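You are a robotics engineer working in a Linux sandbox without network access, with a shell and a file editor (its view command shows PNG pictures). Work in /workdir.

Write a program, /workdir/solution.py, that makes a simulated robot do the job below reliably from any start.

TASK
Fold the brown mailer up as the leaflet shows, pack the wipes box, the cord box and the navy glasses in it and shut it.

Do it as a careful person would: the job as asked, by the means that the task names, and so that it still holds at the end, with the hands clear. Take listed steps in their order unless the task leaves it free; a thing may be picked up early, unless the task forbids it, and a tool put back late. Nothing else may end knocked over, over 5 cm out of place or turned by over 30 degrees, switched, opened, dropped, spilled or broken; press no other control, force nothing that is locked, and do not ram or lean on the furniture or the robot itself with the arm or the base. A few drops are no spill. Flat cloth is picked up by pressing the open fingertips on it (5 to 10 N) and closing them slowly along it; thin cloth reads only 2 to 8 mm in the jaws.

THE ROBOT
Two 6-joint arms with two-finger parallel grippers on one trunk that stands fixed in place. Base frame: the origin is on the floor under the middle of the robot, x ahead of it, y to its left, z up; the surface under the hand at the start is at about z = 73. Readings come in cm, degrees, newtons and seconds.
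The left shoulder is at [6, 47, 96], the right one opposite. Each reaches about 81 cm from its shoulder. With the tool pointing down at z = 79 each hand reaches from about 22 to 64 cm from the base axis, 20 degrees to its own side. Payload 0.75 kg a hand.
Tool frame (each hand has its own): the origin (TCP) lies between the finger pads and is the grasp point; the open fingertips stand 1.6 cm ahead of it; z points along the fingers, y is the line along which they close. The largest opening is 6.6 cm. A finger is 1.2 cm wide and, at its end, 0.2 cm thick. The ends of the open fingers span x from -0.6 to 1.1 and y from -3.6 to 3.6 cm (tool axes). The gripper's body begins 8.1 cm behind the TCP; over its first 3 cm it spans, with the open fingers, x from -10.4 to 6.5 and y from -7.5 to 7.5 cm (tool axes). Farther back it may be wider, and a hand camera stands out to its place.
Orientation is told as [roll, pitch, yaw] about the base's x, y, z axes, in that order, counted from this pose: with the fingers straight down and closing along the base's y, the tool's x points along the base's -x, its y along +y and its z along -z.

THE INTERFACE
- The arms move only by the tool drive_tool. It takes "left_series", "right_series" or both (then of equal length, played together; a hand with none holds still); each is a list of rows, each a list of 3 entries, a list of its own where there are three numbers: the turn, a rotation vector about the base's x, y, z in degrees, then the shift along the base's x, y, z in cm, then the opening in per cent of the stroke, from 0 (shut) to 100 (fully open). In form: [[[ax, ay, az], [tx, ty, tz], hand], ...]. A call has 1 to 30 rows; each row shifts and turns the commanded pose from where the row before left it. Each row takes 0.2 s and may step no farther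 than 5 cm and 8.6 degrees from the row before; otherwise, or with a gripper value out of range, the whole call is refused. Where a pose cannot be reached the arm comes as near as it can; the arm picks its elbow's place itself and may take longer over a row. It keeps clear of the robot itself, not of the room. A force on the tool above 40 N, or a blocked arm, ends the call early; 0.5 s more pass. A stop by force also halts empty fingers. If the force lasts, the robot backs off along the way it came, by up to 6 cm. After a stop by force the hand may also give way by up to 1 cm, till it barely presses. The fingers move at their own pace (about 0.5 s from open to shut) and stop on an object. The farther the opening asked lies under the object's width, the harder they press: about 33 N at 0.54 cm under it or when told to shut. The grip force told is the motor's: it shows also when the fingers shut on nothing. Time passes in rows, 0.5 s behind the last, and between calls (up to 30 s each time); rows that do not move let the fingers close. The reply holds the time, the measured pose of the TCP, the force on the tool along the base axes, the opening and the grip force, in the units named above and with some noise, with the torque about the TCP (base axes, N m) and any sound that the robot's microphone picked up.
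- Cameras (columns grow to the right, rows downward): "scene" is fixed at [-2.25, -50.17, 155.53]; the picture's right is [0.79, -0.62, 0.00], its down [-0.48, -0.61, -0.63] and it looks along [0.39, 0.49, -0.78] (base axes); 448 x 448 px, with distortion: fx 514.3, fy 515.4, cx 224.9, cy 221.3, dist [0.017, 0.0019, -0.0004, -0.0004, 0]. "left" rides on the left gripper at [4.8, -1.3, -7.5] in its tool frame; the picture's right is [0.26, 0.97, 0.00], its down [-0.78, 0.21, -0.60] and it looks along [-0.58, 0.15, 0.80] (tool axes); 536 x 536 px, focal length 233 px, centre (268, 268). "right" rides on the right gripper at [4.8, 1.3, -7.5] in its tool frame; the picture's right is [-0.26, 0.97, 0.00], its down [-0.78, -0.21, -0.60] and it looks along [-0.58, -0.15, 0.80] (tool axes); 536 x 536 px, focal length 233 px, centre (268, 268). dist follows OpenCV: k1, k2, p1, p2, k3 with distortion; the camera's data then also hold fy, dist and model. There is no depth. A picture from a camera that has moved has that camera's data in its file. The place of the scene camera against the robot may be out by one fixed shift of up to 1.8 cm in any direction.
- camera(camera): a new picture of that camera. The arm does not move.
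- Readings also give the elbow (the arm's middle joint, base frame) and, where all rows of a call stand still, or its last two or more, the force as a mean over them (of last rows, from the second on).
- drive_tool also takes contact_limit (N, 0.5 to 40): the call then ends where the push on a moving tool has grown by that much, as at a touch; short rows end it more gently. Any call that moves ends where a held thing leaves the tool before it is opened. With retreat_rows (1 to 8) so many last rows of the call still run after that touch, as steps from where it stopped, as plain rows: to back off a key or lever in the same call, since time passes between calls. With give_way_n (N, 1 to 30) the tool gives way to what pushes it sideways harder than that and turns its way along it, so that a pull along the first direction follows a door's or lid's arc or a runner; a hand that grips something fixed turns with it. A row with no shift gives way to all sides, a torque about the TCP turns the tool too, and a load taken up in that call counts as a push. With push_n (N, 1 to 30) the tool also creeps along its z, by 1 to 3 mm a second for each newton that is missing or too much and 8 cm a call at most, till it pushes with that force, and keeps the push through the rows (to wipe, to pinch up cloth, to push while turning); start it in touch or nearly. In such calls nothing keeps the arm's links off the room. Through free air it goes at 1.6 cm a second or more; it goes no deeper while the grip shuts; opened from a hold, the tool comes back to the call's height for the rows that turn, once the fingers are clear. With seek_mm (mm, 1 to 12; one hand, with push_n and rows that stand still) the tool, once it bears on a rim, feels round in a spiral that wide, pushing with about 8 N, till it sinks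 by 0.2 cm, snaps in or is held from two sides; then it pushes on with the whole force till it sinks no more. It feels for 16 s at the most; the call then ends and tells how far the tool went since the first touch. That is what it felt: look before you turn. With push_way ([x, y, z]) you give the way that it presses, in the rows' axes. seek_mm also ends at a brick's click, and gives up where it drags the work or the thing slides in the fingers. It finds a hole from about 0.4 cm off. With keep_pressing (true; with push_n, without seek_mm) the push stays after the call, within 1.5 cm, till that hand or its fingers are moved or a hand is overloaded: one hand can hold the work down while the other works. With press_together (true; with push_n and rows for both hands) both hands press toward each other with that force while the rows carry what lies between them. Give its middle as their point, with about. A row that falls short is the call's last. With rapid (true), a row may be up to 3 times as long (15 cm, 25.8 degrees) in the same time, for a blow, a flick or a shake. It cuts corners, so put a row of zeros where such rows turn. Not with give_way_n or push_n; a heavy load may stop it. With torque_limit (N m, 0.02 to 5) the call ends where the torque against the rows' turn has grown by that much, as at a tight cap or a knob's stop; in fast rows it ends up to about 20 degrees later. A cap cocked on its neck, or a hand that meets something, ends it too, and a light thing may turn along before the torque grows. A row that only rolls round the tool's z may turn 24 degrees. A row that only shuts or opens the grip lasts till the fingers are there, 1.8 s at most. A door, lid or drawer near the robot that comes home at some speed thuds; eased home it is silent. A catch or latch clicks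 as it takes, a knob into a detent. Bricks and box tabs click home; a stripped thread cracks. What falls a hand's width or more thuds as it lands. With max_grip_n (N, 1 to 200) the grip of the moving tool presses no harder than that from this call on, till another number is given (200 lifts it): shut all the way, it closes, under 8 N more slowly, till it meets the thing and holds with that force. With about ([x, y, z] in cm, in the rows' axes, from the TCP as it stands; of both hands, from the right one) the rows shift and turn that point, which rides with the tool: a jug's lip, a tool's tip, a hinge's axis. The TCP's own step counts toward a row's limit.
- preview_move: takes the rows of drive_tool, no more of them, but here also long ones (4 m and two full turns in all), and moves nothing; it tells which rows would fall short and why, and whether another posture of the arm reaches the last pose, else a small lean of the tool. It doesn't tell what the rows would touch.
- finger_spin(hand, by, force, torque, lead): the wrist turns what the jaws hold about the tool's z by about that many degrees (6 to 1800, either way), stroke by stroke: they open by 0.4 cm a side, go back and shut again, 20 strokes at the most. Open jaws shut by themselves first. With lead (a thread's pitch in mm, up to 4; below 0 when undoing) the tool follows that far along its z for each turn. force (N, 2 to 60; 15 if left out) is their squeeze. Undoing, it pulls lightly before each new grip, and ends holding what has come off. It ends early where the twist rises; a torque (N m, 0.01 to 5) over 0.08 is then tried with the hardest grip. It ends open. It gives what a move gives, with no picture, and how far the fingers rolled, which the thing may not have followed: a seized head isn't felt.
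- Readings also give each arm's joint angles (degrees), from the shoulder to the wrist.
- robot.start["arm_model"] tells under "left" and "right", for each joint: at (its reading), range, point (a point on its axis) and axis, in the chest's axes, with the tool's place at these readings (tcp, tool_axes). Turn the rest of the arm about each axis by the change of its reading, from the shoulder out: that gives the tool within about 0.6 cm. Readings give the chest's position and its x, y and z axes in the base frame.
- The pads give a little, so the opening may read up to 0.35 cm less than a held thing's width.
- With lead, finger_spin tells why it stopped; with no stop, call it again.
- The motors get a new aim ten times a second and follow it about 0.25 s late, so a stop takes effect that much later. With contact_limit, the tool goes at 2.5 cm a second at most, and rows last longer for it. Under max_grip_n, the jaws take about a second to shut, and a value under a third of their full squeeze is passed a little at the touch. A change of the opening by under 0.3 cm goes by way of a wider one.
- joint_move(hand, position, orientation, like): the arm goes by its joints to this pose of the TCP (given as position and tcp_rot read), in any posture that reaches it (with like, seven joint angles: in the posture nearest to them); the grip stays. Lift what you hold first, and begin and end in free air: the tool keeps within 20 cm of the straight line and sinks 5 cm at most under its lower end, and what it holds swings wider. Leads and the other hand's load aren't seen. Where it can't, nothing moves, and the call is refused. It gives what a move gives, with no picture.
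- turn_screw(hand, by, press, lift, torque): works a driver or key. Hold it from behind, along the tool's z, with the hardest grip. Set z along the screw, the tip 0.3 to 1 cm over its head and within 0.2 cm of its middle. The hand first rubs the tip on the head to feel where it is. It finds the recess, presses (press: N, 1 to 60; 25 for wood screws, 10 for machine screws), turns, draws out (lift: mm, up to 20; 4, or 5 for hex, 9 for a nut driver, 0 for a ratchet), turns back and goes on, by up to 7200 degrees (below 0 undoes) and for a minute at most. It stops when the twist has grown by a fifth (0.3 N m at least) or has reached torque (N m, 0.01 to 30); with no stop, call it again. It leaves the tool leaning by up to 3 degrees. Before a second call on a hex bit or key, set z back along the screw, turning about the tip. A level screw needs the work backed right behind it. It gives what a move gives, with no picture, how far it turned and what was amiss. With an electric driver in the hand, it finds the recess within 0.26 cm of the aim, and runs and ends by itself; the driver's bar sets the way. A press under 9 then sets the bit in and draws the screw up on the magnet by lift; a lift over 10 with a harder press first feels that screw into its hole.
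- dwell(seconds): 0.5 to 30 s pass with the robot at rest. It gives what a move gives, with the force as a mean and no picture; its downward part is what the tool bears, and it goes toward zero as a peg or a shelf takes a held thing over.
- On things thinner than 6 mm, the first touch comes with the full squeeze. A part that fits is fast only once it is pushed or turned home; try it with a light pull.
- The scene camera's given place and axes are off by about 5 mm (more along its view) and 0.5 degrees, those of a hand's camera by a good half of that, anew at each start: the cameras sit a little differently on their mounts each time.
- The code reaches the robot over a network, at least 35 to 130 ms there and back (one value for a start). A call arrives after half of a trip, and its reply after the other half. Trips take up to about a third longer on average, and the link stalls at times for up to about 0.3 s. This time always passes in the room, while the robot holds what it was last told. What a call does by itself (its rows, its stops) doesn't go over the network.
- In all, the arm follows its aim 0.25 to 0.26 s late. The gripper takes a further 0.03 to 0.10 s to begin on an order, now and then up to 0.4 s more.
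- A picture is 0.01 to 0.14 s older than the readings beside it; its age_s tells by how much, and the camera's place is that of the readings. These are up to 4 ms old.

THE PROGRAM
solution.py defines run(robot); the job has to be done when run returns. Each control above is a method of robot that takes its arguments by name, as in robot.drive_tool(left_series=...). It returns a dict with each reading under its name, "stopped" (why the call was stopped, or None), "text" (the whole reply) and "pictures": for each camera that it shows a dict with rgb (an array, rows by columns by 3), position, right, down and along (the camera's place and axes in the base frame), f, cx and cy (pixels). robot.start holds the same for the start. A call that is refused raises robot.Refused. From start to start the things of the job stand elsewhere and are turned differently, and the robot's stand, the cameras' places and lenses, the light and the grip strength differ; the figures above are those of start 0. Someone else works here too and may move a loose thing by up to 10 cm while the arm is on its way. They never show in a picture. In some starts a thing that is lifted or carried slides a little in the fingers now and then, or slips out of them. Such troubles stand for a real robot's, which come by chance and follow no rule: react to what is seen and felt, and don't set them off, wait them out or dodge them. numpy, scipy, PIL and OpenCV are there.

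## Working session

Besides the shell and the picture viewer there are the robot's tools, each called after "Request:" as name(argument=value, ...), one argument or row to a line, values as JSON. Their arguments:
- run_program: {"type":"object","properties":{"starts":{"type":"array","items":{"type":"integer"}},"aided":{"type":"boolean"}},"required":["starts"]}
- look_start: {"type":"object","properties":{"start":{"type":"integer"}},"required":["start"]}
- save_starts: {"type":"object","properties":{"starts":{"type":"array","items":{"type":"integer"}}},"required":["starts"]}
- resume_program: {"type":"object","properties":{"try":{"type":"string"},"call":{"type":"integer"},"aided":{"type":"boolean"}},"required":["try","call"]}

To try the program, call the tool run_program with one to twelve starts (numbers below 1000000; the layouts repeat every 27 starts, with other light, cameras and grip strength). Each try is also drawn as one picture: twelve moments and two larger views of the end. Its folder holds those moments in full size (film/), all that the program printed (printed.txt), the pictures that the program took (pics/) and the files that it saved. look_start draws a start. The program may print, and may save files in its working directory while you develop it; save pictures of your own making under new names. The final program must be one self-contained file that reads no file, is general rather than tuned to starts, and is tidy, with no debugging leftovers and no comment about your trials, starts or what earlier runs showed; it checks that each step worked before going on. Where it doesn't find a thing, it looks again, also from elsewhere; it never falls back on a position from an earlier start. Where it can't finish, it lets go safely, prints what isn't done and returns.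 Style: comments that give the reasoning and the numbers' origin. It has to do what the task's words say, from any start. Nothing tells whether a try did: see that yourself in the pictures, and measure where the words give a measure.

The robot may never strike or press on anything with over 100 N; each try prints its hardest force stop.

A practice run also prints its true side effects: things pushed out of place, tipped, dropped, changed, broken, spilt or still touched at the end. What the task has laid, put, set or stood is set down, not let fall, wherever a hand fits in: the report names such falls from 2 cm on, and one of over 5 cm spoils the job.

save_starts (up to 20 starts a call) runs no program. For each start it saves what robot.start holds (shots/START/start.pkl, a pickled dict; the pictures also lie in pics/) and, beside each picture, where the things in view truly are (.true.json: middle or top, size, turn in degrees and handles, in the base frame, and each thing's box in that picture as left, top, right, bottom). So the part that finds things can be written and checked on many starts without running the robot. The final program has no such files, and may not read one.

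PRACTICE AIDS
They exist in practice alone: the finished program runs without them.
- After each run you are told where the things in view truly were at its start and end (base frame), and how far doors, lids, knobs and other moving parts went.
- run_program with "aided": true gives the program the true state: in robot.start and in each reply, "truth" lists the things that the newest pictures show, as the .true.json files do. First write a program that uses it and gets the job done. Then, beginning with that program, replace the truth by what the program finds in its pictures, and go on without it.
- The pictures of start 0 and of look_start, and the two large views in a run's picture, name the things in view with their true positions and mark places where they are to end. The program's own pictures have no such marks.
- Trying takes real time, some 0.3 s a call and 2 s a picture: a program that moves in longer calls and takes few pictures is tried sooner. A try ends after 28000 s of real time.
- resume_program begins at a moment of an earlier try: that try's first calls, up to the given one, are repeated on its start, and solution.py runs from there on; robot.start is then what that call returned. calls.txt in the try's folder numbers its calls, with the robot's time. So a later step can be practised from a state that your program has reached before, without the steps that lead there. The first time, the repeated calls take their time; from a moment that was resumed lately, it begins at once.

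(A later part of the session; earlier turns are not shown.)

```bash
cd /workdir && cat src/d_2fold.py
```

```text
# ---------------------------------------------------------------- folding the tray
# A crease keeps 0.55 of what it was bent beyond 9 degrees, so a panel that is to stand by itself
# has to be folded nearly flat. One hand holds the blank down while the other works.

# The lid's end is within a low hand's reach with the base at NEAR; from FAR on the hands get
# between the front wall and the robot's deck.
NEAR, FAR = 31.5, 38.0


def below(angle, stages):
    """The stages of a fold that lie beyond the angle which the panel already has."""
    return [stage for stage in stages if stage[0] > angle]


class Folder(Hands):
    def slide(self, x, y):
        """Bring the blank to a place, square to the robot."""
        def there(_):
            return np.linalg.norm(self.mailer.centre[:2] - (x, y)) < 0.9 and abs(self.mailer.yaw) < 3

        self.until(there, self.drag, x, y)

    def drag(self, x, y, attempt):
        """Slide the blank under two pressed fingertips."""
        def pressing(side, share):
            mailer = start.toward(x, y, share)
            return mailer.pose(side, (along, across, CARD + 0.2), aim(-90 - side * mailer.yaw, 68, 180))

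        start = self.mailer
        along, across = (8.0, 12.0) if start.angles["back"] < 5 else (0.0, 14.5)
        self.travel({side: shifted(pressing(side, 0), 1.5 * Z) for side in SIDES}, 6, 0.3)
        paths, load = {}, -(10 + 2 * attempt) * Z
        for side in SIDES:
            poses = [pressing(side, share) for share in np.linspace(0, 1, 5)]
            way = poses[-1].tip - poses[-2].tip
            pull = 5.0 * way / (np.linalg.norm(way) + 0.05)
            paths[side] = [poses[0], poses[0]._replace(push=load), *(pose._replace(push=pull + load) for pose in poses[1:])]
        self.go(paths, pace=0.7)
        rep('dragged', *SIDES)
        # The soft arms trail by up to 2 cm, which is made up for.
        for _ in range(2):
            self.go({side: arm.goal._replace(tip=arm.goal.tip + (pressing(side, 1).tip - arm.pose().tip) * (1, 1, 0))
                     for side, arm in self.arms.items()}, pace=0.7)
        rep('made up', *SIDES)
        self.go({side: [arm.pose()._replace(push=load), shifted(arm.pose(), 2 * Z)] for side, arm in self.arms.items()},
                pace=0.7, free=True)
        self.mailer = start.toward(x, y, 1)
        self.look()

    def prise(self, side, crease, edge, inward, axes, angle, force):
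        """Lift an edge that lies flat on the table, by the friction of a fingertip pushed against it.

        The hand turns half as far as the panel, or the edge would roll off the fingertip.
        """
        def at(point, push=(0, 0, 0), lift=0.0):
            fold, half = (Mailer(0, 0, 0, {crease: lift * share}) for share in (1, 0.5))
            return self.mailer.pose(side, fold.point(crease, *point), half.frames[crease][0] @ axes, STROKE,
                                    fold.frames[crease][0] @ push, (CORNER, STROKE / 2, 0))

        start = vec(*edge, 0) - inward * 0.5
        self.travel({side: at(start + Z)}, 4, 0.12)
        self.go({side: [at(start), at(start, -3 * Z)]}, pace=0.4)
        rep('touch', side)
        edge = vec(*edge, (self.arms[side].pose().tip - at(start).tip)[2])
        # The fingertip sticks on the table at first. Eased slowly, it slides to the edge before it rises.
        easing = [at(edge, force * inward + up * Z) for up in np.linspace(-8, 2.5, 12)]
        rising = [at(edge, force * inward + 2.5 * Z, lift) for lift in (*np.arange(0.5, 4, 0.5), *np.linspace(5, angle, 6))]
        self.go({side: easing + rising}, pace=0.4)
        rep('up', side)
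        self.go({side: [at(edge, lift=angle), at(edge - 2 * inward, lift=angle)]}, pace=1.0, free=True)

    def lift_lid(self, side, attempt):
        """Crease the lid a little by its wing's far edge, so that the tuck flap stays off the table."""
        self.hold_down(-side, (10, -1))
        self.prise(side, "lid", (20.4, 9.9), rot_z(22) @ -X, rot_z(22) @ rot_y(5) @ aim(-90, 68), 44, 11 + attempt)
        self.look({"lid": 12})

    def peg(self, side, back, depth=2.0):
        """The shut fingers behind the side edge of the tuck flap, with the back wall at an angle."""
        bent = self.mailer.folded({"back": back})
        axes = aim(np.interp(back, (10, 60), (-74, -85)), np.interp(back, (0, 15, 100, 130), (42, 27, 27, 35)))
        pose = bent.pose(side, bent.point("lid", 23.2, 8.1, -1.2), axes, spot=(0, 0, -2.0))
        return shifted(pose, Z * max(0.0, TABLE + 1.05 - pose.tip[2]) + unit(pose.axes[:, 2] * (1, 1, 0)) * (depth - 2.0))

    def raise_back(self, side, attempt):
        """Lift the lid from beneath, till the back wall keeps a slant."""
        self.hold_down(-side, (-1.5, 3))
        angle = self.mailer.angles["back"]
        self.travel({side: self.peg(side, angle - 2, depth=-0.5)}, 3, 0.12)
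        self.go({side: [self.peg(side, angle + more, depth=2.4) for more in (-2, 6, 15)]}, pace=0.7)
        rep('peg15', side)
        self.go({side: [self.peg(side, a, depth=2.4) for a in (30, 45, 60, 72, 84 + 6 * attempt)]}, pace=1.5)
        rep('peg', side)
        self.go({side: [*(self.peg(side, a) for a in (72, 60, 45, 27)), self.peg(side, 27, depth=-2)]}, pace=2.0, free=True)
        self.look({"back": 26, "lid": 18})

    def tip_blank(self, side, attempt):
        """Crease the front wall by holding it down and tipping up all the rest, with a finger under a wing.

        The wall is too short and stiff to be prised up by friction.
        """
        def under(front, back=0.0, depth=3.0):
            pivot, bent = vec(-HALF_DEPTH, 0, CARD / 2), self.mailer.folded({"back": self.mailer.angles["back"] + back})
            point = pivot + rot_y(-front) @ (bent.point("lid", 17.0, 14.0 - depth, -2.2) - pivot)
            return bent.pose(side, point, aim(-78, np.interp(front, (0, 10), (38, 26))))

        self.hold_down(-side, (-7.0, 0.5))
        self.travel({side: under(0, depth=-1)}, 3, 0.3)
        self.go({side: [under(0, depth=2), under(8, 2), under(20, 5), under(35, 8), under(52 + 6 * attempt, 10)]}, pace=1.5)
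        rep('tipped', *SIDES)
        self.go({side: [under(35, 5), under(18), under(5), under(5, depth=-3)]}, pace=2.0, free=True)
        rep('off')
        # The blank stays tipped while the wall is held, so it is let down slowly.
        self.go({-side: shifted(self.arms[-side].goal, 1.5 * Z)}, pace=0.15)
        self.mailer = self.mailer.folded({"front": 14})
        self.travel({side: self.lookout(side, STATIONS[0], (0, 0, 0))})
        self.hold_down(-side, (2.5, 1.5))
        self.look({"front": 14, "back": self.mailer.angles["back"]})

    def raise_front(self, side, attempt):
        """Hook a fingertip behind the front wall's edge and fold it over, nearly flat."""
        def hook(angle, force=0.0, clear=0.0):
            radius, depth = (WALL, np.interp(angle, (25, 90), (room, 1.2))) if angle < 105 else (5.2, 0)
            edge = self.mailer.folded({"front": angle}).point("front", -HALF_DEPTH - radius, 5.5, 0)
            push = unit((np.interp(angle, (135, 165), (1, 0.2)), 0, np.interp(angle, (20, 90, 135), (0.4, 0, -1.5))))
            return self.mailer.pose(side, edge - clear * X, rot_y(-4 - 0.15 * min(angle, 135)) @ aim(-90, 75, 180),
                                    STROKE, force * push, (-CORNER, STROKE / 2 + 0.1, -depth))

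        self.hold_down(-side, (2.5, 1.5))
        start = self.mailer.angles["front"]
        room = min(1.2, WALL * sin(start) - 0.3)
        self.travel({side: hook(start, clear=0.8)}, 4, 0.12)
        self.go({side: [hook(start, 5), *(hook(*stage) for stage in below(start, ((35, 7), (50, 6))))]}, pace=0.5)
        rep('50', side)
        # From 135 degrees on the ears meet the side walls and bend back, which takes the last 17 N.
        stages = below(start, ((65, 5), (80, 4), (95, 4), (115, 4), (135, 5), (163, 22 + attempt)))
        self.go({side: [hook(*stage) for stage in stages]}, pace=0.8, rest=3)
        rep('163', side)
        last = hook(62, clear=0.8)
        self.go({side: [hook(135), hook(110), hook(85), last, backed(last, 3)]}, pace=1.5, free=True)
        self.look({"front": 89, ("front ear", LEFT): -36, ("front ear", RIGHT): -36})

    def hold_strip(self, side):
        self.hold_down(side, (0, 17.5), aim(-90, 45), STROKE)

    def crease_back(self, side, attempt):
        """Swing the lid forward as far as the back wall follows it."""
        self.hold_strip(-side)
        angle = self.mailer.angles["back"] - 5
        self.travel({side: self.peg(side, angle, depth=-2)}, 3, 0.2)
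        self.go({side: [self.peg(side, a) for a in np.linspace(angle, 140 + 2 * attempt, 9)]}, pace=1.5)
        rep('140', *SIDES)
        self.go({side: [*(self.peg(side, a) for a in (130, 115, 100, 85, 70)), self.peg(side, 68, depth=-4)]},
                pace=2.5, free=True)
        self.look({"back": 64, "lid": 16})

    def press_back(self, side, attempt):
        """Press the back wall down nearly flat.

        Meanwhile the other hand bends the lid back, out of the way of the front wall and of the side walls.
        """
        def press(angle, force=0.0, clear=0.0):
            v, heading, dip, roll = (np.interp(angle, (75, 100, 120, 140), row) for row in (
                (7.6, 6.8, 5.5, 5.5), (-110, -114, -122, -135), (32, 38, 48, 58), (0, 0, -6, -12)))
            point = self.mailer.folded({"back": angle}).point("back", 10.6, v, -0.25) + clear * X
            return self.mailer.pose(side, point, aim(heading, dip, roll),
                                    push=force * unit((-1, 0, np.interp(angle, (90, 135, 160), (0, -2.5, -4)))))

        def behind_lid(back, lid, depth=2.0, clear=0.0):
            point = self.mailer.folded({"back": back, "lid": lid}).point("lid", 23.4, 8.1, 1.5 + clear)
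            return self.mailer.pose(-side, point, aim(-94, 27), spot=(0, 0, -depth))

        self.hold_strip(-side)
        start, lid = self.mailer.angles["back"], min(self.mailer.angles["lid"], 13)
        self.travel({side: press(min(start, 75), clear=1.8)}, 7, 0.3)
        self.go({side: [press(75, 1, 0.8), press(100, 2), press(120, 3), press(135, 5), press(141, 10)]}, pace=0.8)
        rep('141', side)
        before, self.mailer = self.mailer, self.mailer.folded({"back": 141, "lid": lid})
        self.travel({-side: behind_lid(141, lid, -1, 0.8)}, 5, 0.3)
        self.go({-side: [behind_lid(141, lid, 2, 0.8), *(behind_lid(*angles) for angles in (
                    (141, -15), (141, -35), (141, -54), (141, -35), (146, -24), (160, -28)))],
                 side: [press(*stage) for stage in (
                    (141, 10), (141, 14), (141, 16), (141, 18), (141, 13), (146, 14), (162, 24 + attempt))]},
                pace=1.2, rest=4)
        rep('162', *SIDES)
        self.go({-side: [behind_lid(140, -14, 2, 0.8), behind_lid(140, -14, -8, 0.8)], side: press(140, 8)}, pace=1.5)
        rep('lid off', side)
        self.go({side: [press(135, 3), press(120, 1), press(100), press(78, clear=1.2)]}, pace=1.2, free=True)
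        self.mailer = before
        self.look({"back": 88, "lid": -16, ("back ear", LEFT): -30, ("back ear", RIGHT): -30})

    def hold_base(self, side):
        """Hold the base with the hand leaning out over the side wall, clear of the lid."""
        self.hold_down(side, (-0.3, 3.2), rot_x(-22) @ aim(0, 78, 180))

    def fold_ear(self, side, wall, attempt):
        """Sweep an ear round with the shut fingertips, nearly flat against its wall."""
        def sweep(angle, radius, force=0.0):
            axes = aim(np.interp(angle, (-30, 0, 90), (-100, -92, -75)), 43, -90) if end > 0 else aim(-92, 48, -128)
            behind, ahead = (self.mailer.folded({(ear, LEFT): angle}).point(
                (ear, LEFT), end * (HALF_DEPTH + 2.2), EAR_CREASE + radius, z) for z in (-0.4, 0.6))
            return self.mailer.pose(side, behind, axes, push=force * (ahead - behind))

        ear, end = wall + " ear", PANELS[wall].out[0]
        self.hold_base(-side)
        start = self.mailer.angles[ear, side]
        self.travel({side: shifted(sweep(min(start, 30) - 5, 3.8), 1.8 * end * self.mailer.axes[:, 0])}, 6, 0.3)
        self.go({side: [*(sweep(angle, 3.5, 2.5) for angle in np.linspace(min(start, 30) + 15, 90, 6)),
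                        sweep(115, 3.2, 2.5), sweep(140, 3.0, 2.5), sweep(158 + 4 * attempt, 3.0, 2.5)]}, pace=0.7)
        rep('160', side)
        self.go({side: [sweep(130, 3.0), sweep(95, 3.0), sweep(55, 3.2)]}, pace=1.0, free=True)
        self.look({(ear, side): 78, wall: 78})

    def right_wall(self, side, wall, attempt):
        """Push a wall that has sagged upright; its ear would stand too high for the side wall to roll over."""
        def push(angle, force=0.0, clear=0.0):
            point = self.mailer.folded({wall: angle}).point(wall, end * (HALF_DEPTH + 3.6), EAR_CREASE, -0.9 - clear)
            return self.mailer.pose(side, point, aim(-90, 31, -20), push=-end * force * X, spot=(0, 0, -1.5))

        end = PANELS[wall].out[0]
        self.hold_base(-side)
        start = self.mailer.angles[wall]
        self.travel({side: push(start, clear=1.0)}, 5, 0.3)
        self.go({side: [push(start), push(99 + 4 * attempt, 4 + attempt)]}, pace=0.5, rest=1)
        rep('pushed', side)
        self.go({side: push(84, clear=0.8)}, pace=0.8, free=True)
        self.look({wall: 86})

    def lift_side(self, side, attempt):
        """Crease a side's inner wall a little, so that a finger fits under it."""
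        self.hold_base(-side)
        self.prise(side, ("inner", LEFT), (-2.3, SIDE_END), -Y, rot_x(-10) @ aim(0, 84), 52, 8 + attempt)
        self.look({("inner", side): 11})

    def raise_side(self, side, attempt):
        """Scoop a side's strip up with one finger, and crease its outer wall and its top."""
        def under(angles, push=(0, 0), radius=1.3, clear=0.0, lean=42):
            bent = self.mailer.folded(dict(zip(strip(LEFT), angles)))
            return self.mailer.pose(side, bent.point(("inner", LEFT), -0.5, 16.82 + radius, -clear),
                                    rot_x(-lean) @ aim(0, 90), STROKE, (0, *push), (0, STROKE / 2, 0))

        self.hold_base(-side)
        outward = side * self.mailer.axes[:, 1]
        first, last = under((0, 0, 8), radius=5.6, clear=0.6, lean=30), under((40, 30, 14), clear=0.6)
        self.travel({side: shifted(first, 1.5 * outward + Z)}, 4, 0.3)
        self.place({side: shifted(first, 1.5 * outward)})
        self.go({side: [first, under((8, 0, 14), (0, 1), 4.2, 1.1, 38), under((20, 0, 20), (-0.5, 2), 2.8, 1.1),
                        under((38, 5, 15), (-1, 1.5), 1.5, 0.1), under((62, 8, 15), (-1.5, 1)), under((88, 10, 16), (-2, 0))]},
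                pace=1.0)
        self.go({side: [under((93, 35, 22), (-3, -4)), under((92, 65, 28), (-1, -8 - attempt), lean=34)]}, pace=0.4)
        rep('65', side)
        self.go({side: [under((85, 45, 16), lean=34), under((62, 35, 14)), last, shifted(last, 6 * outward + Z)]},
                pace=2.0, free=True)
        self.look(dict(zip(strip(side), (45, 33, 14))))

    def astride(self, side, inside, outside, height, force=0.0, lean=0.0, dip=72.0):
        """One fingertip on either side of a side wall, each given by its v."""
        gap = (outside - inside) / cos(lean)
        return self.mailer.pose(side, (0.4 - 0.25 * height, inside, height), rot_x(-lean) @ aim(0, dip, 180),
                                gap, -force * Z, (0, gap / 2, 0))

    def roll_side(self, side, attempt):
        """Roll the inner wall down over the ears with one finger, while the other backs the outer wall.

        Both are then pinched together low down and drawn downward, which takes the tab into its slot.
        """
        def behind(angles, clear=0.0):
            _, v, z = self.mailer.folded(dict(zip(strip(LEFT), angles))).point(("inner", LEFT), 0, 18.5, -clear)
            return self.astride(side, v, v + 3.8, z, lean=14, dip=82)

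        def pinching(height, force=0.0):
            return self.astride(side, HALF_WIDTH - 0.7, HALF_WIDTH, height, force)

        self.hold_base(-side)
        foot, top, inner = (self.mailer.angles[name] for name in strip(side))
        if foot < 80:
            self.travel({side: behind((foot, top, inner), 3.5)}, 0, 0.15)
            self.go({side: [behind((max(foot, 55), top, inner), 0.6), behind((max(foot, 65), top + 5, inner)),
                            behind((86, top + 15, inner + 5))]}, pace=0.7)
        else:
            self.travel({side: self.astride(side, 7.3, 11.1, 9.5, 0, 8)}, 0, 0.15)
        rep('86', side)
        self.go({side: [self.astride(side, 7.3, 11.1, 6.8, 4, 8), self.astride(side, 7.2, 11.0, 5.5, 4, 4)]}, pace=0.4)
        rep('5.5', side)
        self.go({side: [self.astride(side, 7.1, 10.8, 4.3, 2), self.astride(side, 7.1, 10.7, 1.3, 1)]}, pace=0.6)
        rep('1.3', side)
        self.go({side: pinching(1.8)._replace(push=self.mailer.axes @ vec(0, (8 + attempt) * side, 3))}, pace=0.15, rest=3)
        rep('pinched', side)
        self.go({side: [pinching(1.8, 12), pinching(0.6, 12)]}, pace=0.3, rest=1)
        rep('slid', side)
        self.go({side: pinching(0.9)})
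        self.go({side: self.astride(side, 7.8, 11.2, 0.9)}, rest=2)
        self.go({side: self.astride(side, 7.8, 11.2, 8)}, free=True)
        self.look(dict(zip(strip(side), (90, 82, 98))))

    def seat_side(self, side, attempt):
        """Press on the top of a rolled side wall, so that its tab goes right home."""
        self.hold_base(-side)
        v = 9.3 - 0.1 * attempt
        self.travel({side: self.astride(side, v, v, 8)}, 2, 0.1)
        self.go({side: [self.astride(side, v, v, 6.8, force) for force in (0, 14 + 3 * attempt)]}, pace=0.4, rest=2)
        rep('top', side)
        self.go({side: [self.astride(side, v, v, z) for z in (6.8, 8.5)]}, free=True)
        self.seated.add(side)
        self.look(dict.fromkeys(strip(side), 90))

    def make_side(self, side):
        outer, top, inner = strip(side)

        def rolled(angles):
            return angles[outer] > 84 and angles[top] + angles[inner] > 168

        for wall in ("front", "back"):
            self.until(lambda angles: angles[wall] > 79, self.right_wall, side, wall)
        self.until(lambda angles: 2 * angles[outer] + angles[top] + angles[inner] > 5, self.lift_side, side)
        self.until(lambda angles: angles[outer] > 25, self.raise_side, side)
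        self.until(rolled, self.roll_side, side)
        self.until(lambda angles: side in self.seated, self.seat_side, side)

    def fold_tray(self, y, hand):
        """Steps 2 to 5 of the leaflet: front and back wall up, ears in, side walls up and rolled."""
        self.seated = set()
        self.slide(NEAR, y)
        self.until(lambda angles: angles["lid"] + 1.5 * angles["back"] > 7, self.lift_lid, hand)
        self.until(lambda angles: angles["back"] > 14, self.raise_back, hand)
        self.slide(FAR, y)
        hand = LEFT if y >= 0 else RIGHT
        self.until(lambda angles: angles["front"] > 6.5, self.tip_blank, hand)
        self.until(lambda angles: angles["front"] > 82, self.raise_front, hand)
        self.until(lambda angles: angles["back"] > 52, self.crease_back, hand)
        self.until(lambda angles: angles["back"] > 82 and angles["lid"] < -6, self.press_back, hand)
        for side, wall in itertools.product((-hand, hand), ("back", "front")):
            self.until(lambda angles: angles[wall + " ear", side] > 62, self.fold_ear, side, wall)
        for side in (hand, -hand):
            self.make_side(side)
```

```bash
cd /workdir && cat src/d_3pack.py src/d_4shut.py
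```

```text
# ---------------------------------------------------------------- packing

GRIP = 8        # newtons: ample for 40 g, and gentle on the glasses and the cartons
SEARCH = [(54, -22), (54, -37), (34, -38), (34, -23), (54, 20), (50, 33), (34, 24), (60, 8), (60, -8), (44, -52)]
Grip = namedtuple("Grip", "side point axes")


def gripping(grip, place, gap=0.0):
    """The hand's pose for a grip on a thing at a place."""
    return Pose(place.foot + rot_z(place.yaw) @ grip.point, rot_z(place.yaw) @ grip.axes, gap)


def at_height(pose, height):
    return shifted(pose, (TABLE + height - pose.tip[2]) * Z)


class Packer(Folder):
    def __init__(self, robot):
        super().__init__(robot)
        self.ground = None
        self.places = {}    # where each thing that is still to be packed was last seen

    def nearer_hand(self, point):
        return LEFT if point[1] > self.mailer.centre[1] else RIGHT

    def overlook(self, point):
        """A picture from above that shows the table 10 cm to each side of a point, and 25 cm before and behind it."""
        side = self.nearer_hand(point)
        for aside in range(0, 30, 4):
            y = point[1] + side * aside
            farthest = shoulder(side)[0] + np.sqrt(54 ** 2 - min(abs(y - shoulder(side)[1]), 47) ** 2)
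            pose = Pose(vec(np.clip(point[0], 30, farthest), y, TABLE + 17), aim(90 * side, 90), STROKE)
            if self.clearance(side, pose) > 2:
                break
        self.travel({side: pose})
        return self.view(side)

    def find(self, thing):
        """Look for a thing where it lay last, then all over the table."""
        for point in ([self.places[thing].foot] if thing in self.places else []) + SEARCH:
            place = spot_thing(self.overlook(point), thing)[1]
            if place:
                self.places[thing] = place
                DEV_THING(thing, place)
                return place
        raise Trouble(f"the {thing.name} was not found")

    def ease(self, grip, place):
        """How much room the joints and the hand have in a grip on a thing at a place; under 0.7 is too little."""
        pose, arm = gripping(grip, place, STROKE), self.arms[grip.side]
        room = min(arm.slack(pose), arm.slack(shifted(pose, 9 * Z))) / 2
        if room < 0.7:
            return room
        hand = np.vstack([hand_points(grip.side, shifted(pose, up * Z)) for up in (0, 7)])
        return min(room, self.mailer.distance(hand), deck_distance(hand), 3)

    def best_grip(self, thing, place):
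        """How to take a thing, if it can be: a box across its width, the glasses across one rim."""
        if thing is GLASSES:
            holds, points = [aim(0, 90, 0), aim(0, 90, 180)], [vec(-3.2, 0, 0.9), vec(3.2, 0, 0.9)]
        else:
            holds, points = [aim(heading, 70, roll) for heading in (0, 180) for roll in (0, 180)], [vec(0, 0, 0.55)]

        def merit(grip):
            roll = self.arms[grip.side].joints_for(gripping(grip, place))[5]
            return self.ease(grip, place) - abs(roll) / 200 + grip.side * place.foot[1] / 20

        grips = itertools.starmap(Grip, itertools.product(SIDES, points, holds))
        return max((grip for grip in grips if self.ease(grip, place) > 0.7), key=merit, default=None)

    def pick(self, thing, place, grip):
        """Grip a thing. Gives its place."""
        side, pose = grip.side, gripping(grip, place, STROKE)
        self.travel({side: shifted(pose, 7 * Z)}, 0, 0.3)
        place = spot_thing(self.view(side), thing)[1] or place
        DEV_THING(thing, place)
        place = place._replace(yaw=self.places[thing].yaw + wrap(place.yaw - self.places[thing].yaw, 180))
        pose = gripping(grip, place, STROKE)
        self.place({side: at_height(pose, thing.size[2] + 1.2)})
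        self.view(side)
        self.place({side: pose}, pace=1.0, within=0.25)
        self.go({side: pose._replace(gap=0.0)}, rest=5, max_grip_n=GRIP)
        rep('grip', side)
        if abs(self.arms[side].opening - thing.size[1] + 0.2) > 0.6:
            raise Trouble(f"the {thing.name} was missed")
        self.rig.carrying = True
        return place

    def put(self, side, pose):
        """Lower what the hand holds till it rests, and open the fingers a little."""
        self.go({side: [shifted(pose, Z), pose._replace(push=-2 * Z)]}, pace=0.8)
        rep('set', side)
        self.rig.carrying = False
        self.go({side: pose._replace(gap=self.arms[side].opening + 1.0)}, rest=2, max_grip_n=200)

    def free_place(self, thing, places, barred):
        """The nearest place outside the barred cells where a thing has room and can be gripped, if there is one."""
        ground, place = self.ground, places[thing]
        grip = self.best_grip(thing, place)
        others = ground.cover([corners_of(other, there, 1.0) for other, there in places.items() if other is not thing])
        taken = ground.clutter | grown(~ground.table, 2) | others | ground.cover(self.mailer.corners())
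        # What can be gripped is carried over the blank and the other things; anything else has to slide.
        in_way = (ground.clutter if grip else taken) & ~ground.cover([corners_of(thing, place, 0.5)])
        options = []
        for spin in range(-60, 61, 15) if grip else [0]:
            feet = ground.room_for(corners_of(thing, Place(0, place.yaw + spin), 1.2), taken | barred)
            options += [(np.linalg.norm(foot - place.foot) + abs(spin) / 15, Place(foot, place.yaw + spin)) for foot in feet]
        for _, new in sorted(options, key=lambda option: option[0])[:400]:
            hold = grip or self.best_grip(thing, new)
            way = np.vstack([corners_of(thing, place), corners_of(thing, new)])
            if hold and self.ease(hold, new) > 2.5 and not (ground.cover([way]) & in_way).any():
                return new
        return None

    def move_aside(self, thing, barred, attempt):
        """Take a thing to the nearest free place. A box that is too far off to grip slides under the fingertips."""
        place = self.find(thing)
        grip, new = self.best_grip(thing, place), self.free_place(thing, self.places, barred)
        if not new:
            raise Trouble(f"there is no room for the {thing.name}")
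        rep(f'aside {new}')
        if grip:
            place = self.pick(thing, place, grip)
            self.go({grip.side: [shifted(gripping(grip, there), 3.5 * Z) for there in (place, new)]}, pace=1.5)
            self.put(grip.side, gripping(grip, new))
        else:
            side = self.nearer_hand(place.foot)
            reach = place.foot - shoulder(side)
            axes = aim(atan2(reach[1], reach[0]), np.interp(np.hypot(*reach[:2]), (52, 70), (70, 42)))
            first, last = (Pose(there.foot + thing.size[2] * Z - axes @ lowest_spot(axes, 0), axes, 2.4) for there in (place, new))
            load, pull = -(5 + attempt) * Z, 2 * unit(new.foot - place.foot)
            self.travel({side: shifted(first, Z)}, 4, 0.3)
            self.go({side: [first, first._replace(push=load), last._replace(push=load + pull), last._replace(push=load),
                            shifted(last, 2 * Z)]}, pace=0.7, free=True)
        self.places[thing] = new
        self.find(thing)

    def work_area(self, y, hand):
        """The cells which the blank and the low parts of the hands pass over, for folding at that y."""
        def patch(x, us, vs):
            return np.array([(x + u, y + v) for u in us for v in vs])

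        stages = [self.mailer.toward(NEAR, y, share).corners() for share in np.linspace(0, 1, 4)]
        swept = [np.vstack(panel) for panel in zip(*stages)] + [patch(NEAR, (0, FAR - NEAR + 5.5), (-SIDE_END, SIDE_END))]
        # Fingers get under the side strips' ends, and a camera passes low beside the tuck flap.
        return grown(self.ground.cover(swept), 1) | self.ground.cover(
            [patch(FAR, (-4.5, 2), (-27.3, 27.3)), patch(NEAR, (18.5, 24), (0, 20 * hand))])

    def make_room(self, views):
        """Choose how far to the left to fold and which hand lifts the lid, and move aside what is to be packed
        if it lies there."""
        def in_way(thing, area):
            return (self.ground.cover([corners_of(thing, self.places[thing])]) & area).sum() > 2

        def cost(plan):
            area = self.work_area(*plan)
            under = self.ground.cover([np.array([(FAR + u, plan[0] + v) for u in (-4, 2) for v in (-25, 25)])])
            return (abs(plan[0] - plan[1]) / 8 + sum(in_way(thing, area) for thing in THINGS)
                    + (area & grown(self.ground.clutter, 2)).sum() / 30 + (under & ~self.ground.table).sum() / 8)

        def can_clear(area):
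            places = dict(self.places)
            for thing in THINGS:
                if in_way(thing, area):
                    places[thing] = self.free_place(thing, places, area)
                    if not places[thing]:
                        return False
            return True

        views = views + [self.overlook(point) for point in SEARCH[:6]]
        for thing in THINGS:
            seen = next((place for view in views[::-1] if (place := spot_thing(view, thing)[1])), None)
            self.places[thing] = seen or self.find(thing)
        self.ground = Ground(views, self.mailer, self.places)
        # Both arms can do all steps while the mailer is within 7 cm of the middle.
        plans = sorted(((y * hand, hand) for y in range(-2, 8) for hand in SIDES), key=cost)
        plan = next((plan for plan in plans if can_clear(self.work_area(*plan))), plans[0])
        area = self.work_area(*plan)
        rep(f'spot {plan} cost {cost(plan):.1f}')
        for thing in THINGS:
            self.until(lambda _: not in_way(thing, area), self.move_aside, thing, area)
        return plan

    def pack(self, thing, attempt):
        """Lay the boxes side by side on the bottom and the glasses across them."""
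        place = self.find(thing)
        grip = self.best_grip(thing, place)
        if not grip:
            return self.move_aside(thing, False, attempt)
        self.pick(thing, place, grip)
        side, arm, mailer = grip.side, self.arms[grip.side], self.mailer
        self.go({side: shifted(arm.goal, 7 * Z)}, pace=1.5)
        self.view(side)
        if thing is GLASSES:
            foot = mailer.centre + mailer.axes @ vec(0.4, 0, CARD + WIPES.size[2] + 0.3)
            goal = max((gripping(grip, Place(foot, mailer.yaw + yaw)) for yaw in (90, -90)), key=arm.slack)
            # Leaning the hand toward the robot keeps it off the lid.
            goal = goal._replace(axes=turn(-8 * mailer.axes[:, 1]) @ goal.axes)
        else:
            foot = mailer.centre + mailer.axes @ vec(0.3, 3.1 if thing is CORD else -3.1, CARD)
            goal = gripping(grip, Place(foot, mailer.yaw + (0 if grip.axes[0, 2] > 0 else 180)))
        over = shifted(at_height(goal, 9.5), -2 * mailer.axes[:, 0])
        self.travel({side: over})
        self.place({side: at_height(goal, 8.5)})
        self.glance()
        self.put(side, goal)
        self.go({side: [at_height(arm.goal, 8.5), over._replace(gap=arm.goal.gap)]}, pace=1.5, free=True)
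        self.go({side: over._replace(gap=STROKE)}, rest=2)
        self.glance()
        del self.places[thing]
        self.look()


# ---------------------------------------------------------------- shutting

class Job(Packer):
    def on_tuck(self, side, **angles):
        return self.mailer.folded(angles).on(side, "tuck", (25.0, 4.6), tool_axes(vec(-sin(12), -cos(12), 0), X))

    def on_wing(self, side, angle):
        return self.mailer.folded({("wing", LEFT): angle}).on(
            side, ("wing", LEFT), (15.7, 11.6), tool_axes(vec(-sin(55), -cos(55), 0), Y))

    def clip(self, side, angle, behind, out=0.0, radius=3.4, **angles):
        """One fingertip on a wing that stands at an angle, the other behind the lid."""
        _, v, z = Mailer(0, 0, 0, {("wing", LEFT): angle}).point(("wing", LEFT), 0, WING_CREASE + radius, 0)
        return self.mailer.folded(angles).on(side, "lid", (16.6, v + out + 0.1, (z - behind) / 2),
                                             tool_axes(vec(-sin(30), -cos(30), 0), X), z + behind)

    def pinch(self, side, pose):
        self.travel({side: pose._replace(gap=3.5)}, 7, 0.25)
        self.go({side: pose}, rest=2, max_grip_n=200)
        rep('pinch', side)
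        if self.arms[side].opening < CARD / 3:
            raise Trouble("the fingers missed the card")

    def let_go(self, side):
        pose = self.arms[side].goal._replace(gap=3.0, push=np.zeros(3))
        self.go({side: pose}, rest=2)
        self.go({side: backed(pose, 7)}, free=True)
        rep('let go')

    def crease_tuck(self, side, attempt):
        """Twist the tuck flap over. The other hand holds the lid by a wing, or the box would swing up."""
        start = self.mailer.angles["tuck"]
        self.pinch(-side, self.on_wing(-side, self.mailer.angles["wing", -side]))
        self.pinch(side, self.on_tuck(side))
        self.go({side: [self.on_tuck(side, tuck=angle) for angle in np.linspace(start, 118 + 4 * attempt, 8)]})
        rep('tuck', side)
        self.go({side: [self.on_tuck(side, tuck=angle) for angle in (100, 85, 70, 56)]})
        self.let_go(side)
        self.let_go(-side)
        self.look({"tuck": 55})

    def fold_wing(self, side, lower, attempt):
        """Twist a wing half way, then clip it flat on the lid so that it stays square.

        With `lower`, the clip then also swings the lid down and back, which leaves it leaning forward.
        """
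        start = self.mailer.angles["wing", side]
        self.pinch(-side, self.on_tuck(-side))
        if start < 35:
            self.pinch(side, self.on_wing(side, start))
            self.go({side: [self.on_wing(side, angle) for angle in (*np.linspace(start, 96, 6), 80, 62, 48)]})
            self.let_go(side)
            start = 48
        self.mailer = self.mailer.folded({("wing", side): start})
        radius = np.interp(start, (55, 80), (3.4, 5.8))
        self.travel({side: self.clip(side, start - 5, np.interp(start, (55, 80), (1.5, 0.6)), 4, radius)}, 0, 0.3)
        self.place({side: self.clip(side, start - 5, 1.5, 1)}, within=0.2)
        self.go({side: [self.clip(side, angle, 1.5) for angle in (50, 70, 90, 105)]}, pace=0.5)
        rep('105', side)
        self.go({side: [self.clip(side, angle, 0.0) for angle in (125, 145, 160, 168)]}, pace=0.3)
        self.go({side: self.clip(side, 170, 0.0)._replace(gap=0.0)}, rest=8 + 6 * attempt, max_grip_n=12)
        rep('clip', side)
        lid = self.mailer.angles["lid"]
        if lower:
            self.let_go(-side)
            way = [self.clip(side, 170, 0.0, lid=angle)._replace(gap=0.0, push=-2 * Z)
                   for angle in (*np.linspace(lid, 58, 6), 46, 35, 24)]
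            self.go({side: way[:6]})
            rep('58', side)
            self.go({side: way[6:]})
            lid = 24
        self.go({side: [self.clip(side, *stage, lid=lid) for stage in (
            (160, 0.1, 0, 3.4), (140, 0.3, 0, 4.4), (110, 0.5, 0, 5.8), (90, 0.6, 1, 5.8), (90, 0.6, 7, 5.8))]},
            pace=0.7, free=True)
        if not lower:
            self.let_go(-side)
        self.look({("wing", side): 95, "lid": lid})

    def enter_tuck(self, side, attempt):
        """Pinch over the ridge of lid and tuck flap, steer the flap in behind the front wall and press the lid shut."""
        def ridge(tuck, lid, gap=6.0, pitch=0.0, force=0.0, clear=0.0):
            near = mailer.folded({"tuck": tuck, "lid": lid}).point("tuck", TUCK_CREASE + 3.4, 1.0, -clear)
            push = force * vec(-cos(lid + tuck), 0, -sin(lid + tuck) - 0.3)
            return mailer.pose(side, near, rot_y(-pitch) @ aim(-90, 62 + 0.35 * pitch), gap, push, (0, -gap / 2, 0))

        def on_lid(lid, force):
            point = mailer.folded({"lid": lid}).point("lid", TUCK_CREASE - 4.2, 1.0, 0)
            return mailer.pose(side, point, rot_y(np.interp(lid, (68, 85), (0, 12))) @ aim(-90, 62), 6.0, -force * Z, (0, 3.0, 0))

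        # The other hand holds the box down by the top of a side wall, ahead of where the wing comes down.
        axes = aim(-90, 38)
        hold = self.mailer.pose(-side, (-1.7, 9.55, 6.6), axes, 4.6, spot=lowest_spot(axes, 0))
        self.travel({-side: shifted(hold, 0.8 * Z)}, 4, 0.12)
        self.go({-side: [hold, hold._replace(push=-18 * Z)]}, pace=0.5)
        rep('held', -side)
        self.glance()
        mailer = self.mailer
        tuck, lid = mailer.angles["tuck"], mailer.angles["lid"]
        self.travel({side: ridge(tuck, lid, clear=1.0)}, 2, 0.2)
        self.go({side: [ridge(tuck, lid), ridge(tuck + 15, 42, force=1.5), ridge(95, 46, force=3), ridge(112, 48, force=4)]},
                pace=0.4, rest=1, max_grip_n=200)
        rep('112', side)
        self.go({side: [ridge(118, 54, 4.6, 14, 4), ridge(118, 60, 4.3, 20, 3), ridge(116, 66, 4.3, 24, 3)]},
                pace=0.3, turn_pace=3, rest=1)
        rep('entered', side)
        self.go({side: [on_lid(68, 3), on_lid(76, 4)]}, pace=0.5, rest=1)
        rep('76', side)
        self.go({-side: backed(hold, 5)}, pace=1, free=True)
        self.glance()
        self.go({side: [on_lid(85, 5), on_lid(91, 8)]}, pace=0.5, rest=2)
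        rep('shut', side)
        self.go({side: shifted(on_lid(91, 0), 6 * Z)}, pace=1, free=True)
        self.look({"lid": 90, "tuck": 90})

    def shut(self):
        """Steps 6 and 7 of the leaflet: wings and tuck flap folded, lid shut."""
        self.until(lambda angles: angles["tuck"] > 42, self.crease_tuck, RIGHT)
        self.until(lambda angles: angles["wing", LEFT] > 85, self.fold_wing, LEFT, False)
        self.until(lambda angles: angles["wing", RIGHT] > 85 and angles["lid"] > 10, self.fold_wing, RIGHT, True)
        self.until(lambda angles: angles["lid"] + angles["back"] > 174, self.enter_tuck, RIGHT)

    def do(self):
        views = self.survey()
        DEV_FRAME(self)
        self.fold_tray(*self.make_room(views))
        self.holds = {}
        self.look()
        for thing in THINGS:
            self.until(lambda _: thing not in self.places, self.pack, thing)
        self.shut()
```

```bash
cd /workdir && cat dev/wrap.py dev/tr.py dev/e50.py dev/v0.py dev/dry2.py dev/ed.py mk r; ./mk e50
```

```text
# ================= dev only =================
import pickle, base64, zlib, traceback, time
np.set_printoptions(precision=2,suppress=True,linewidth=200)
class Spy:
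    def __init__(s,robot,n0=0):
        s.r=robot; s.start=robot.start; s.Refused=robot.Refused; s.n=n0; s.log=[]; s.seen={}; s.true=None; s.shown=None; s.note(robot.start,'start'); s.job=None; s.states={}
        s.lines=[]; s.looks=[]; s.frame=None; s.t=0; s.steps=[]
    def note(s,r,kind):
        s.cur={q['name']:q for q in r.get('truth') or []}; s.seen.update(s.cur)
        if 'brown mailer' in s.cur or s.true: s.true=true_mailer(s.cur,s.true)
        d=dict(r,kind=kind,n=s.n); d['pictures']={k:{**p,'rgb':None} for k,p in (r.get('pictures') or {}).items()}; s.log.append(d); return d
    def __getattr__(s,name):
        f=getattr(s.r,name)
        def g(**kw):
            r=f(**kw); s.n+=1; d=s.note(r,name); s.t=r.get('time_s',s.t)
            if s.job: d['goal']={k:tuple(a.goal) for k,a in s.job.arms.items()}
            if name!='camera':
                ex=[l[:170] for l in r['text'].split('\n') if not l.startswith(('left_','right_','chest','time_s')) and 'joints allow' not in l and 'stops so far' not in l]
                if ex: s.lines.append(f'  # {s.n} {ex}')
            return r
        return g
    def mine(s,c,yaw):
        t,m=s.frame; return rot_z(m[2]-t[2])@(vec(*c[:2],73)-vec(*t[:2],73))+vec(*m[:2],73),yaw+m[2]-t[2]
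    def truth(s):
        if not s.true or not s.frame: return None
        c,y=s.mine(s.true.centre,s.true.yaw); return Mailer(*c[:2],y,s.true.angles)
    def save(s):
        pickle.dump(s.log,open('log.pkl','wb')); pickle.dump(s.states,open('states.pkl','wb')); pickle.dump((s.frame,s.looks),open('looks.pkl','wb')); open('rep.txt','w').write('\n'.join(s.lines)+'\n')
SPY=None
def flat(m): return m and (*m.centre[:2],m.yaw,dict(m.angles))
def snap():
    j=SPY.job
    SPY.states[SPY.n]=zlib.compress(pickle.dumps(({k:{**a.__dict__,'goal':tuple(a.goal)} for k,a in j.arms.items()},flat(j.mailer),flat(SPY.true),SPY.frame,j.ground and j.ground.__dict__,
        {t.name:tuple(p) for t,p in j.places.items()},{k:v for k,v in j.__dict__.items() if k not in('rig','arms','mailer','ground','places')})))
def restore(j):
    if 'STATE' not in globals(): return False
    A,M,T,SPY.frame,G,P,O=pickle.loads(zlib.decompress(base64.b64decode(STATE)))
    for k in A: j.arms[k].__dict__.update(A[k]); j.arms[k].goal=Pose(*j.arms[k].goal)
    j.mailer=Mailer(*M); j.__dict__.update(O); j.places={t:Place(*P[t.name]) for t in THINGS if t.name in P}
    if T: SPY.true=true_mailer(SPY.cur,Mailer(*T))
    if G: j.ground=Ground.__new__(Ground); j.ground.__dict__.update(G)
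    return True
def rep(tag,*sides):
    tag=re.sub(r"Thing\(name=|, size.*?\)\)|, array\(\[\[(.|\n)*\]\].*\)(?=\))|np.float64|array",'',tag)
    m=SPY.job.mailer or Mailer(0,0,0); c,M=m.centre,m.axes; o=f'{SPY.n} {tag}:'
    if tag[:2] in('==','!!'): o=f'{SPY.n} {tag} t{SPY.t:.0f}'; SPY.steps.append(tag)
    snap()
    for k in sides:
        a=SPY.job.arms[k]; p=a.pose()
        o+=f" {a.name[0]} p{((p.tip-c)@M).round(1)} e{((p.tip-a.goal.tip)@M).round(1)} F{(a.force@M).round().astype(int)} g{a.opening}"
    t=SPY.truth()
    if t:
        tilt=SPY.seen['brown mailer']['tilt']; s=SPY.shown; x=show(t,s)
        if s and np.linalg.norm(s.centre-t.centre)<.15 and abs(s.yaw-t.yaw)<.8: x=x[x.index(')')+1:]; t=Mailer(*s.centre[:2],s.yaw,t.angles)
        o+=' | '+x+(f' tilt{tilt}' if tilt else '')
        SPY.shown=t.folded({n:a for n,a in s.angles.items() if abs(a-t.angles[n])<=1.5}) if s else t
    SPY.lines.append(' '.join(o.split()).replace('[ ','['))
def DEV(l): SPY.lines.append(f"cal {len(l['traces'])} {len(l['agreeing'])}")
def DEV_FRAME(job):
    if SPY.true: SPY.frame=flat(SPY.true)[:3],flat(job.mailer)[:3]
    rep('calibrated')
def DEV_ROUTE(l):
    if l['least']>5: SPY.lines.append(f"  route risk {l['least']:.0f} {NAME[l['side']]}")
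def DEV_THING(thing,place):
    o=f'{thing.name} at {place.foot[:2]} {place.yaw:.0f}'
    if thing.name in SPY.seen and SPY.frame:
        q=SPY.seen[thing.name]; c,y=SPY.mine(q['centre'],q['yaw']); o+=f' err {(place.foot-c)[:2]} {wrap(place.yaw-y,180):.0f}'
    SPY.lines.append(f'  {SPY.n} {o}')
_view=Hands.view
def view(self,side):
    v=_view(self,side); v.n=SPY.n; return v
Hands.view=view
_track=globals().get('track'); CHEAT=False
def track(views,expected,before,*a,**k):
    t=SPY.truth(); t0=time.time(); m=t if CHEAT else _track(views,expected,before,*a,**k)
    SPY.looks.append(dict(n=SPY.n,views=[v.n for v in views],expected=flat(expected),before=flat(before),true=flat(t),found=flat(m),step=SPY.steps[-1:],a=a,k=k,tilt=SPY.seen.get('brown mailer',{}).get('tilt')))
    if CHEAT or not m: rep('look')
    elif t: rep(f'look {time.time()-t0:.0f}s err({(m.centre-t.centre)[0]:.1f},{(m.centre-t.centre)[1]:.1f},{m.yaw-t.yaw:.0f}) '+' '.join(f'{SHORT[n]}{m.angles[n]-t.angles[n]:+.0f}' for n in CREASES if abs(m.angles[n]-t.angles[n])>4))
    else: rep('look '+show(m,before))
    return m
def run(robot):
    global SPY
    SPY=Spy(robot,globals().get('N0',0)); job=SPY.job=Job(SPY); t0=time.time(); end='END'
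    try: main(job,restore(job))
    except Trouble as e: end='ABORT '+str(e)
    except Exception: end='CRASH '+traceback.format_exc()[-300:]
    rep(end); SPY.save()
    print(end,f'{SPY.t:.0f}s real {time.time()-t0:.0f}s;',' '.join(x[3:] for x in SPY.steps if not x.endswith(' 0')).replace('an arm was stopped','!')[:300])
TN={'front':'front wall','back':'back wall','lid':'lid','tuck':'tuck flap'}
for s_ in SIDES: TN.update({(k,s_):NAME[s_]+' '+v for k,v in{'back ear':'back ear','front ear':'front ear','outer':'outer wall','top':'wall top','inner':'inner wall','wing':'lid wing'}.items()})
def true_mailer(T,old=None):
    ang=dict(old.angles) if old else {}
    ang.update({k:T['brown mailer '+v]['now'] for k,v in TN.items() if 'brown mailer '+v in T})
    if 'brown mailer' not in T: return old.folded(ang)
    q=T['brown mailer']; yaw=wrap(q['yaw']+90); c=vec(*q['centre'][:2]); ys=[yaw]; cs=[c]
    for k in('front','back',('outer',1),('outer',-1)):
        t=T.get('brown mailer '+TN[k])
        if t:
            o=PANELS[k].out*PANELS[k].at; d=vec(*t['pivot'][:2])-c; cs.append(c+d-(rot_z(yaw)@o)[:2])
            if k[0]=='outer': ys.append(yaw+wrap(atan2(d[1],d[0])-atan2(o[1],o[0])-yaw))
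    return Mailer(*np.mean(cs,0),np.mean(ys),ang)
SHORT={n:n[0] if isinstance(n,str) else ''.join(w[0] for w in n[0].split())+NAME[n[1]][0].upper() for n in CREASES}
def show(m,old=None): return f'M({m.centre[0]:.1f},{m.centre[1]:.1f},{m.yaw:.1f}) '+' '.join(f"{SHORT[n]}={a:.0f}" for n,a in m.angles.items() if abs(a-(old.angles[n] if old else 0))>1.5)
CHEAT=True
def main(job,resumed):
    job.do()
import sys,glob,pickle,zlib,os
exec(''.join(open(f).read() for f in sorted(glob.glob('/workdir/src/[a-c]_*.py'))))
exec(open('/workdir/dev/tr.py').read())
np.set_printoptions(precision=2,suppress=True,linewidth=200)
from PIL import Image
def rundir(run): return sorted(glob.glob('/workdir/runs/%03d_start%s'%(int(str(run).split('_')[0]),(str(run)+'_*').split('_')[1])))[0]
def runs(n): return ['%d_%s'%(n,d.split('start')[1]) for d in sorted(glob.glob('/workdir/runs/%03d_start*'%n),key=lambda d:int(d.split('start')[1]))]
def load(run): return pickle.load(open(rundir(run)+'/log.pkl','rb'))
def grid(ims,cols):
    ims=list(ims)
    while len(ims)%cols: ims.append(ims[0]*0)
    return np.vstack([np.hstack(ims[i:i+cols]) for i in range(0,len(ims),cols)])
def save(im,n='a'): Image.fromarray(np.ascontiguousarray(np.clip(im,0,255).astype(np.uint8))).save(f'/workdir/out/{n}.png')
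LOC={}
def DEV(l): LOC.update(l)
class Run:
    def __init__(s,run):
        s.name=run; s.d=rundir(run); s.L=load(run); S=pickle.load(open(s.d+'/states.pkl','rb')); s.S=S
        b=S[max(S)]; st=pickle.loads(b if b[0]==128 else zlib.decompress(b)); s.A=st[0]
        if os.path.exists(s.d+'/looks.pkl'): s.frame,s.looks=pickle.load(open(s.d+'/looks.pkl','rb'))
        s.cams=[r['n'] for r in s.L if r['kind']=='camera']; s.by={r['n']:r for r in s.L}
        s.files=sorted(glob.glob(s.d+'/pics/*.png'),key=lambda f:int(os.path.basename(f).split('_')[0]))[-len(s.cams):]
        b=S[min(S)]
        if b[0]==128: M=pickle.loads(b)[1]; s.m=Mailer(*M['centre'][:2],M['yaw'])
        else: M=pickle.loads(zlib.decompress(b))[1]; s.m=M and Mailer(*M)
    def view(s,n):
        r=s.by[n]; name,p=next(iter(r['pictures'].items())); k=1 if name=='left' else -1
        last=next(s.by[i] for i in range(n,-1,-1) if s.by[i]['kind']!='camera'); arms={j:Arm(j,last) for j in SIDES}
        for j in SIDES:
            for a in('miscount','askew','grey'): setattr(arms[j],a,s.A[j][a])
        if p['rgb'] is None: p=dict(p,rgb=np.array(Image.open(s.files[s.cams.index(n)]))[...,:3])
        v=View(arms[k],p,arms[-k]); v.n=n; v.raw=p['rgb']; v.truth={q['name']:q for q in r.get('truth') or []}; return v
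    def places(s,upto=40):
        T={}
        for r in s.L[:upto]: T.update({q['name']:q for q in r.get('truth') or []})
        T0={}
        for r in s.L[:24]: T0.update({q['name']:q for q in r.get('truth') or []})
        t=true_mailer(T0); R=rot_z(s.m.yaw-t.yaw)
        return {n:Place(R@(vec(*q['centre'][:2],73)-t.centre)+s.m.centre,q['yaw']+s.m.yaw-t.yaw) for n,q in T.items() if 'yaw' in q and 'centre' in q},T
S66=['66_%d'%s for s in (0,3,4,6,9,10,11,13,17,20,24,26)]
# whole job with a perfect robot. python3 dev/dry2.py y0 [verbose steps]
exec(open('/workdir/dev/chk.py').read())
exec(''.join(open(f).read() for f in sorted(glob.glob('/workdir/src/[cd]_*.py'))))
import time,re
Y0=float(sys.argv[1]); VERB=sys.argv[2:]; TAG=['']; LO={}; ROWS=[0]
class FakeRig:
    def __init__(s,robot):
        s.arms={}; s.carrying=False; s.clicks=0
        for k in SIDES:
            a=s.arms[k]=Arm.__new__(Arm); a.side=k; a.name=NAME[k]; a.miscount=np.zeros(6); a.force=np.zeros(3); a.opening=4.5
            a.pose=lambda a=a:a.goal; a.goal=Mailer(0,0,0).pose(k,(36,27,17),aim(0,80),STROKE)
    def move(s,paths,pace=3,turn_pace=7,rest=0,**kw):
        paths={k:[p] if isinstance(p,Pose) else p for k,p in paths.items()}; ROWS[0]+=3+rest
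        for i in range(max(map(len,paths.values()))):
            n=1
            for k,p in paths.items():
                a=s.arms[k]; g=p[min(i,len(p)-1)]; c=int(max(np.linalg.norm(g.tip-a.goal.tip)/pace,a.swing(a.goal,g)/turn_pace))+1; n=max(n,c)
                for sh in np.linspace(0,1,min(c,6)+1)[1:]:
                    j=a.joints_for(a.between(a.goal,g,sh)); t=np.r_[j-JOINT_LOW,JOINT_HIGH-j,j[2]-14,j[4]-14]
                    if t.min()<LO.get(TAG[0],(2,))[0]: LO[TAG[0]]=(round(t.min()),NAME[k][0]+'123456123456ew'[t.argmin()],str(((g.tip-job.mailer.centre)).round()))
                a.goal=g
            ROWS[0]+=n
            if any(v in TAG[0] for v in VERB):
                import io,contextlib
                b=io.StringIO()
                with contextlib.redirect_stdout(b): chk(str((s.arms[next(iter(paths))].goal.tip-job.mailer.centre).round(1)),job.mailer,{k:a.goal for k,a in s.arms.items()})
                l=b.getvalue(); bad=[m[0] for m in re.finditer(r'[\w+-]+/[a-z ]+=(-?[\d.]+)',l) if float(m[1])<(.5 if not m[0].startswith('fin') else -0.2)]+[m[0] for m in re.finditer(r'hands ([\d.]+) \S+',l) if float(m[1])<2]
                if bad: print('   ',l.split(':')[0],*bad)
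        return True
    def place(s,paths,within=0,**kw): ROWS[0]+=4*(within<.5); return s.move(paths,**kw)
Rig=FakeRig
def rep(t,*a):
    if t.startswith('=='): TAG[0]=re.sub(r'Thing\(name=|, size.*?\)\)','',t[3:])[:28]
    if any(v in TAG[0] for v in VERB): print('--',t[:40])
def DEV_ROUTE(l):
    if l['least']>3: print('route',TAG[0],NAME[l['side']],round(l['least'],1),[i for i,w in enumerate(l['ways']) if w is l['best']],(l['start'].tip-job.mailer.centre).round(),(l['end'].tip-job.mailer.centre).round(),'clear',round(job.clearance(l['side'],l['start']),1),round(job.clearance(l['side'],l['end']),1))
DEV_THING=lambda *a:0
track=lambda v,m,*b,**k:m
spot_thing=lambda v,t:(1,job.places[t])
Job.view=lambda s,k:None
job=Job(None); job.mailer=Mailer(28,-13,33); t0=time.time()
job.places={WIPES:Place(vec(54,-24,73),100),CORD:Place(vec(54,26,73),20),GLASSES:Place(vec(34,-33,73),10)}
job.fold_tray(Y0,1 if Y0>=-2 else -1); job.holds={}; job.look()
for thing in THINGS: job.until(lambda _: thing not in job.places, job.pack, thing)
job.shut()
for k,v in LO.items(): print('slack',k,*v)
print('sim s',ROWS[0]*.2,'cpu',time.time()-t0)
def sub(p,*pairs):
    import glob
    p=glob.glob('/workdir/src/'+p+'*')[0] if '/' not in p else '/workdir/'+p; s=open(p).read()
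    for a,b in zip(pairs[::2],pairs[1::2]):
        if isinstance(a,tuple):
            i=s.index(a[0]); j=s.index(a[1],i) if a[1] else len(s); s=s[:i]+b+s[j:]
        else:
            assert a in s,('missing',a[:70]); s=s.replace(a,b)
    open(p,'w').write(s)
#!/bin/bash
# mk eNN [RUN_START CALL]
cat src/[a-y]_*.py dev/tr.py dev/wrap.py dev/$1.py > solution.py
if [ -n "$2" ]; then python3 - "$2" "$3" >> solution.py <<'Q'
import sys,pickle,glob,base64,zlib
r=(sys.argv[1]+'_*').split('_'); n=int(sys.argv[2])
S=pickle.load(open(glob.glob('runs/%03d_start%s/states.pkl'%(int(r[0]),r[1]))[0],'rb'))
print(f'N0={n}\nSTATE={base64.b64encode(S[n])!r}' if n in S else f'N0={n}')
if n not in S: print('NO STATE',sorted(S),file=sys.stderr)
Q
fi
python3 -c "compile(open('solution.py').read(),'s','exec')"
#!/bin/bash
# r RUN_START [from-regex] [lines]
f=$(ls runs/$(printf %03d ${1%_*})_start${1#*_}/rep.txt)
sed -n "/${2:-.}/,\$p" $f | grep -v 'look: |$' | head -${3:-30} | cut -c1-${4:-170}
```

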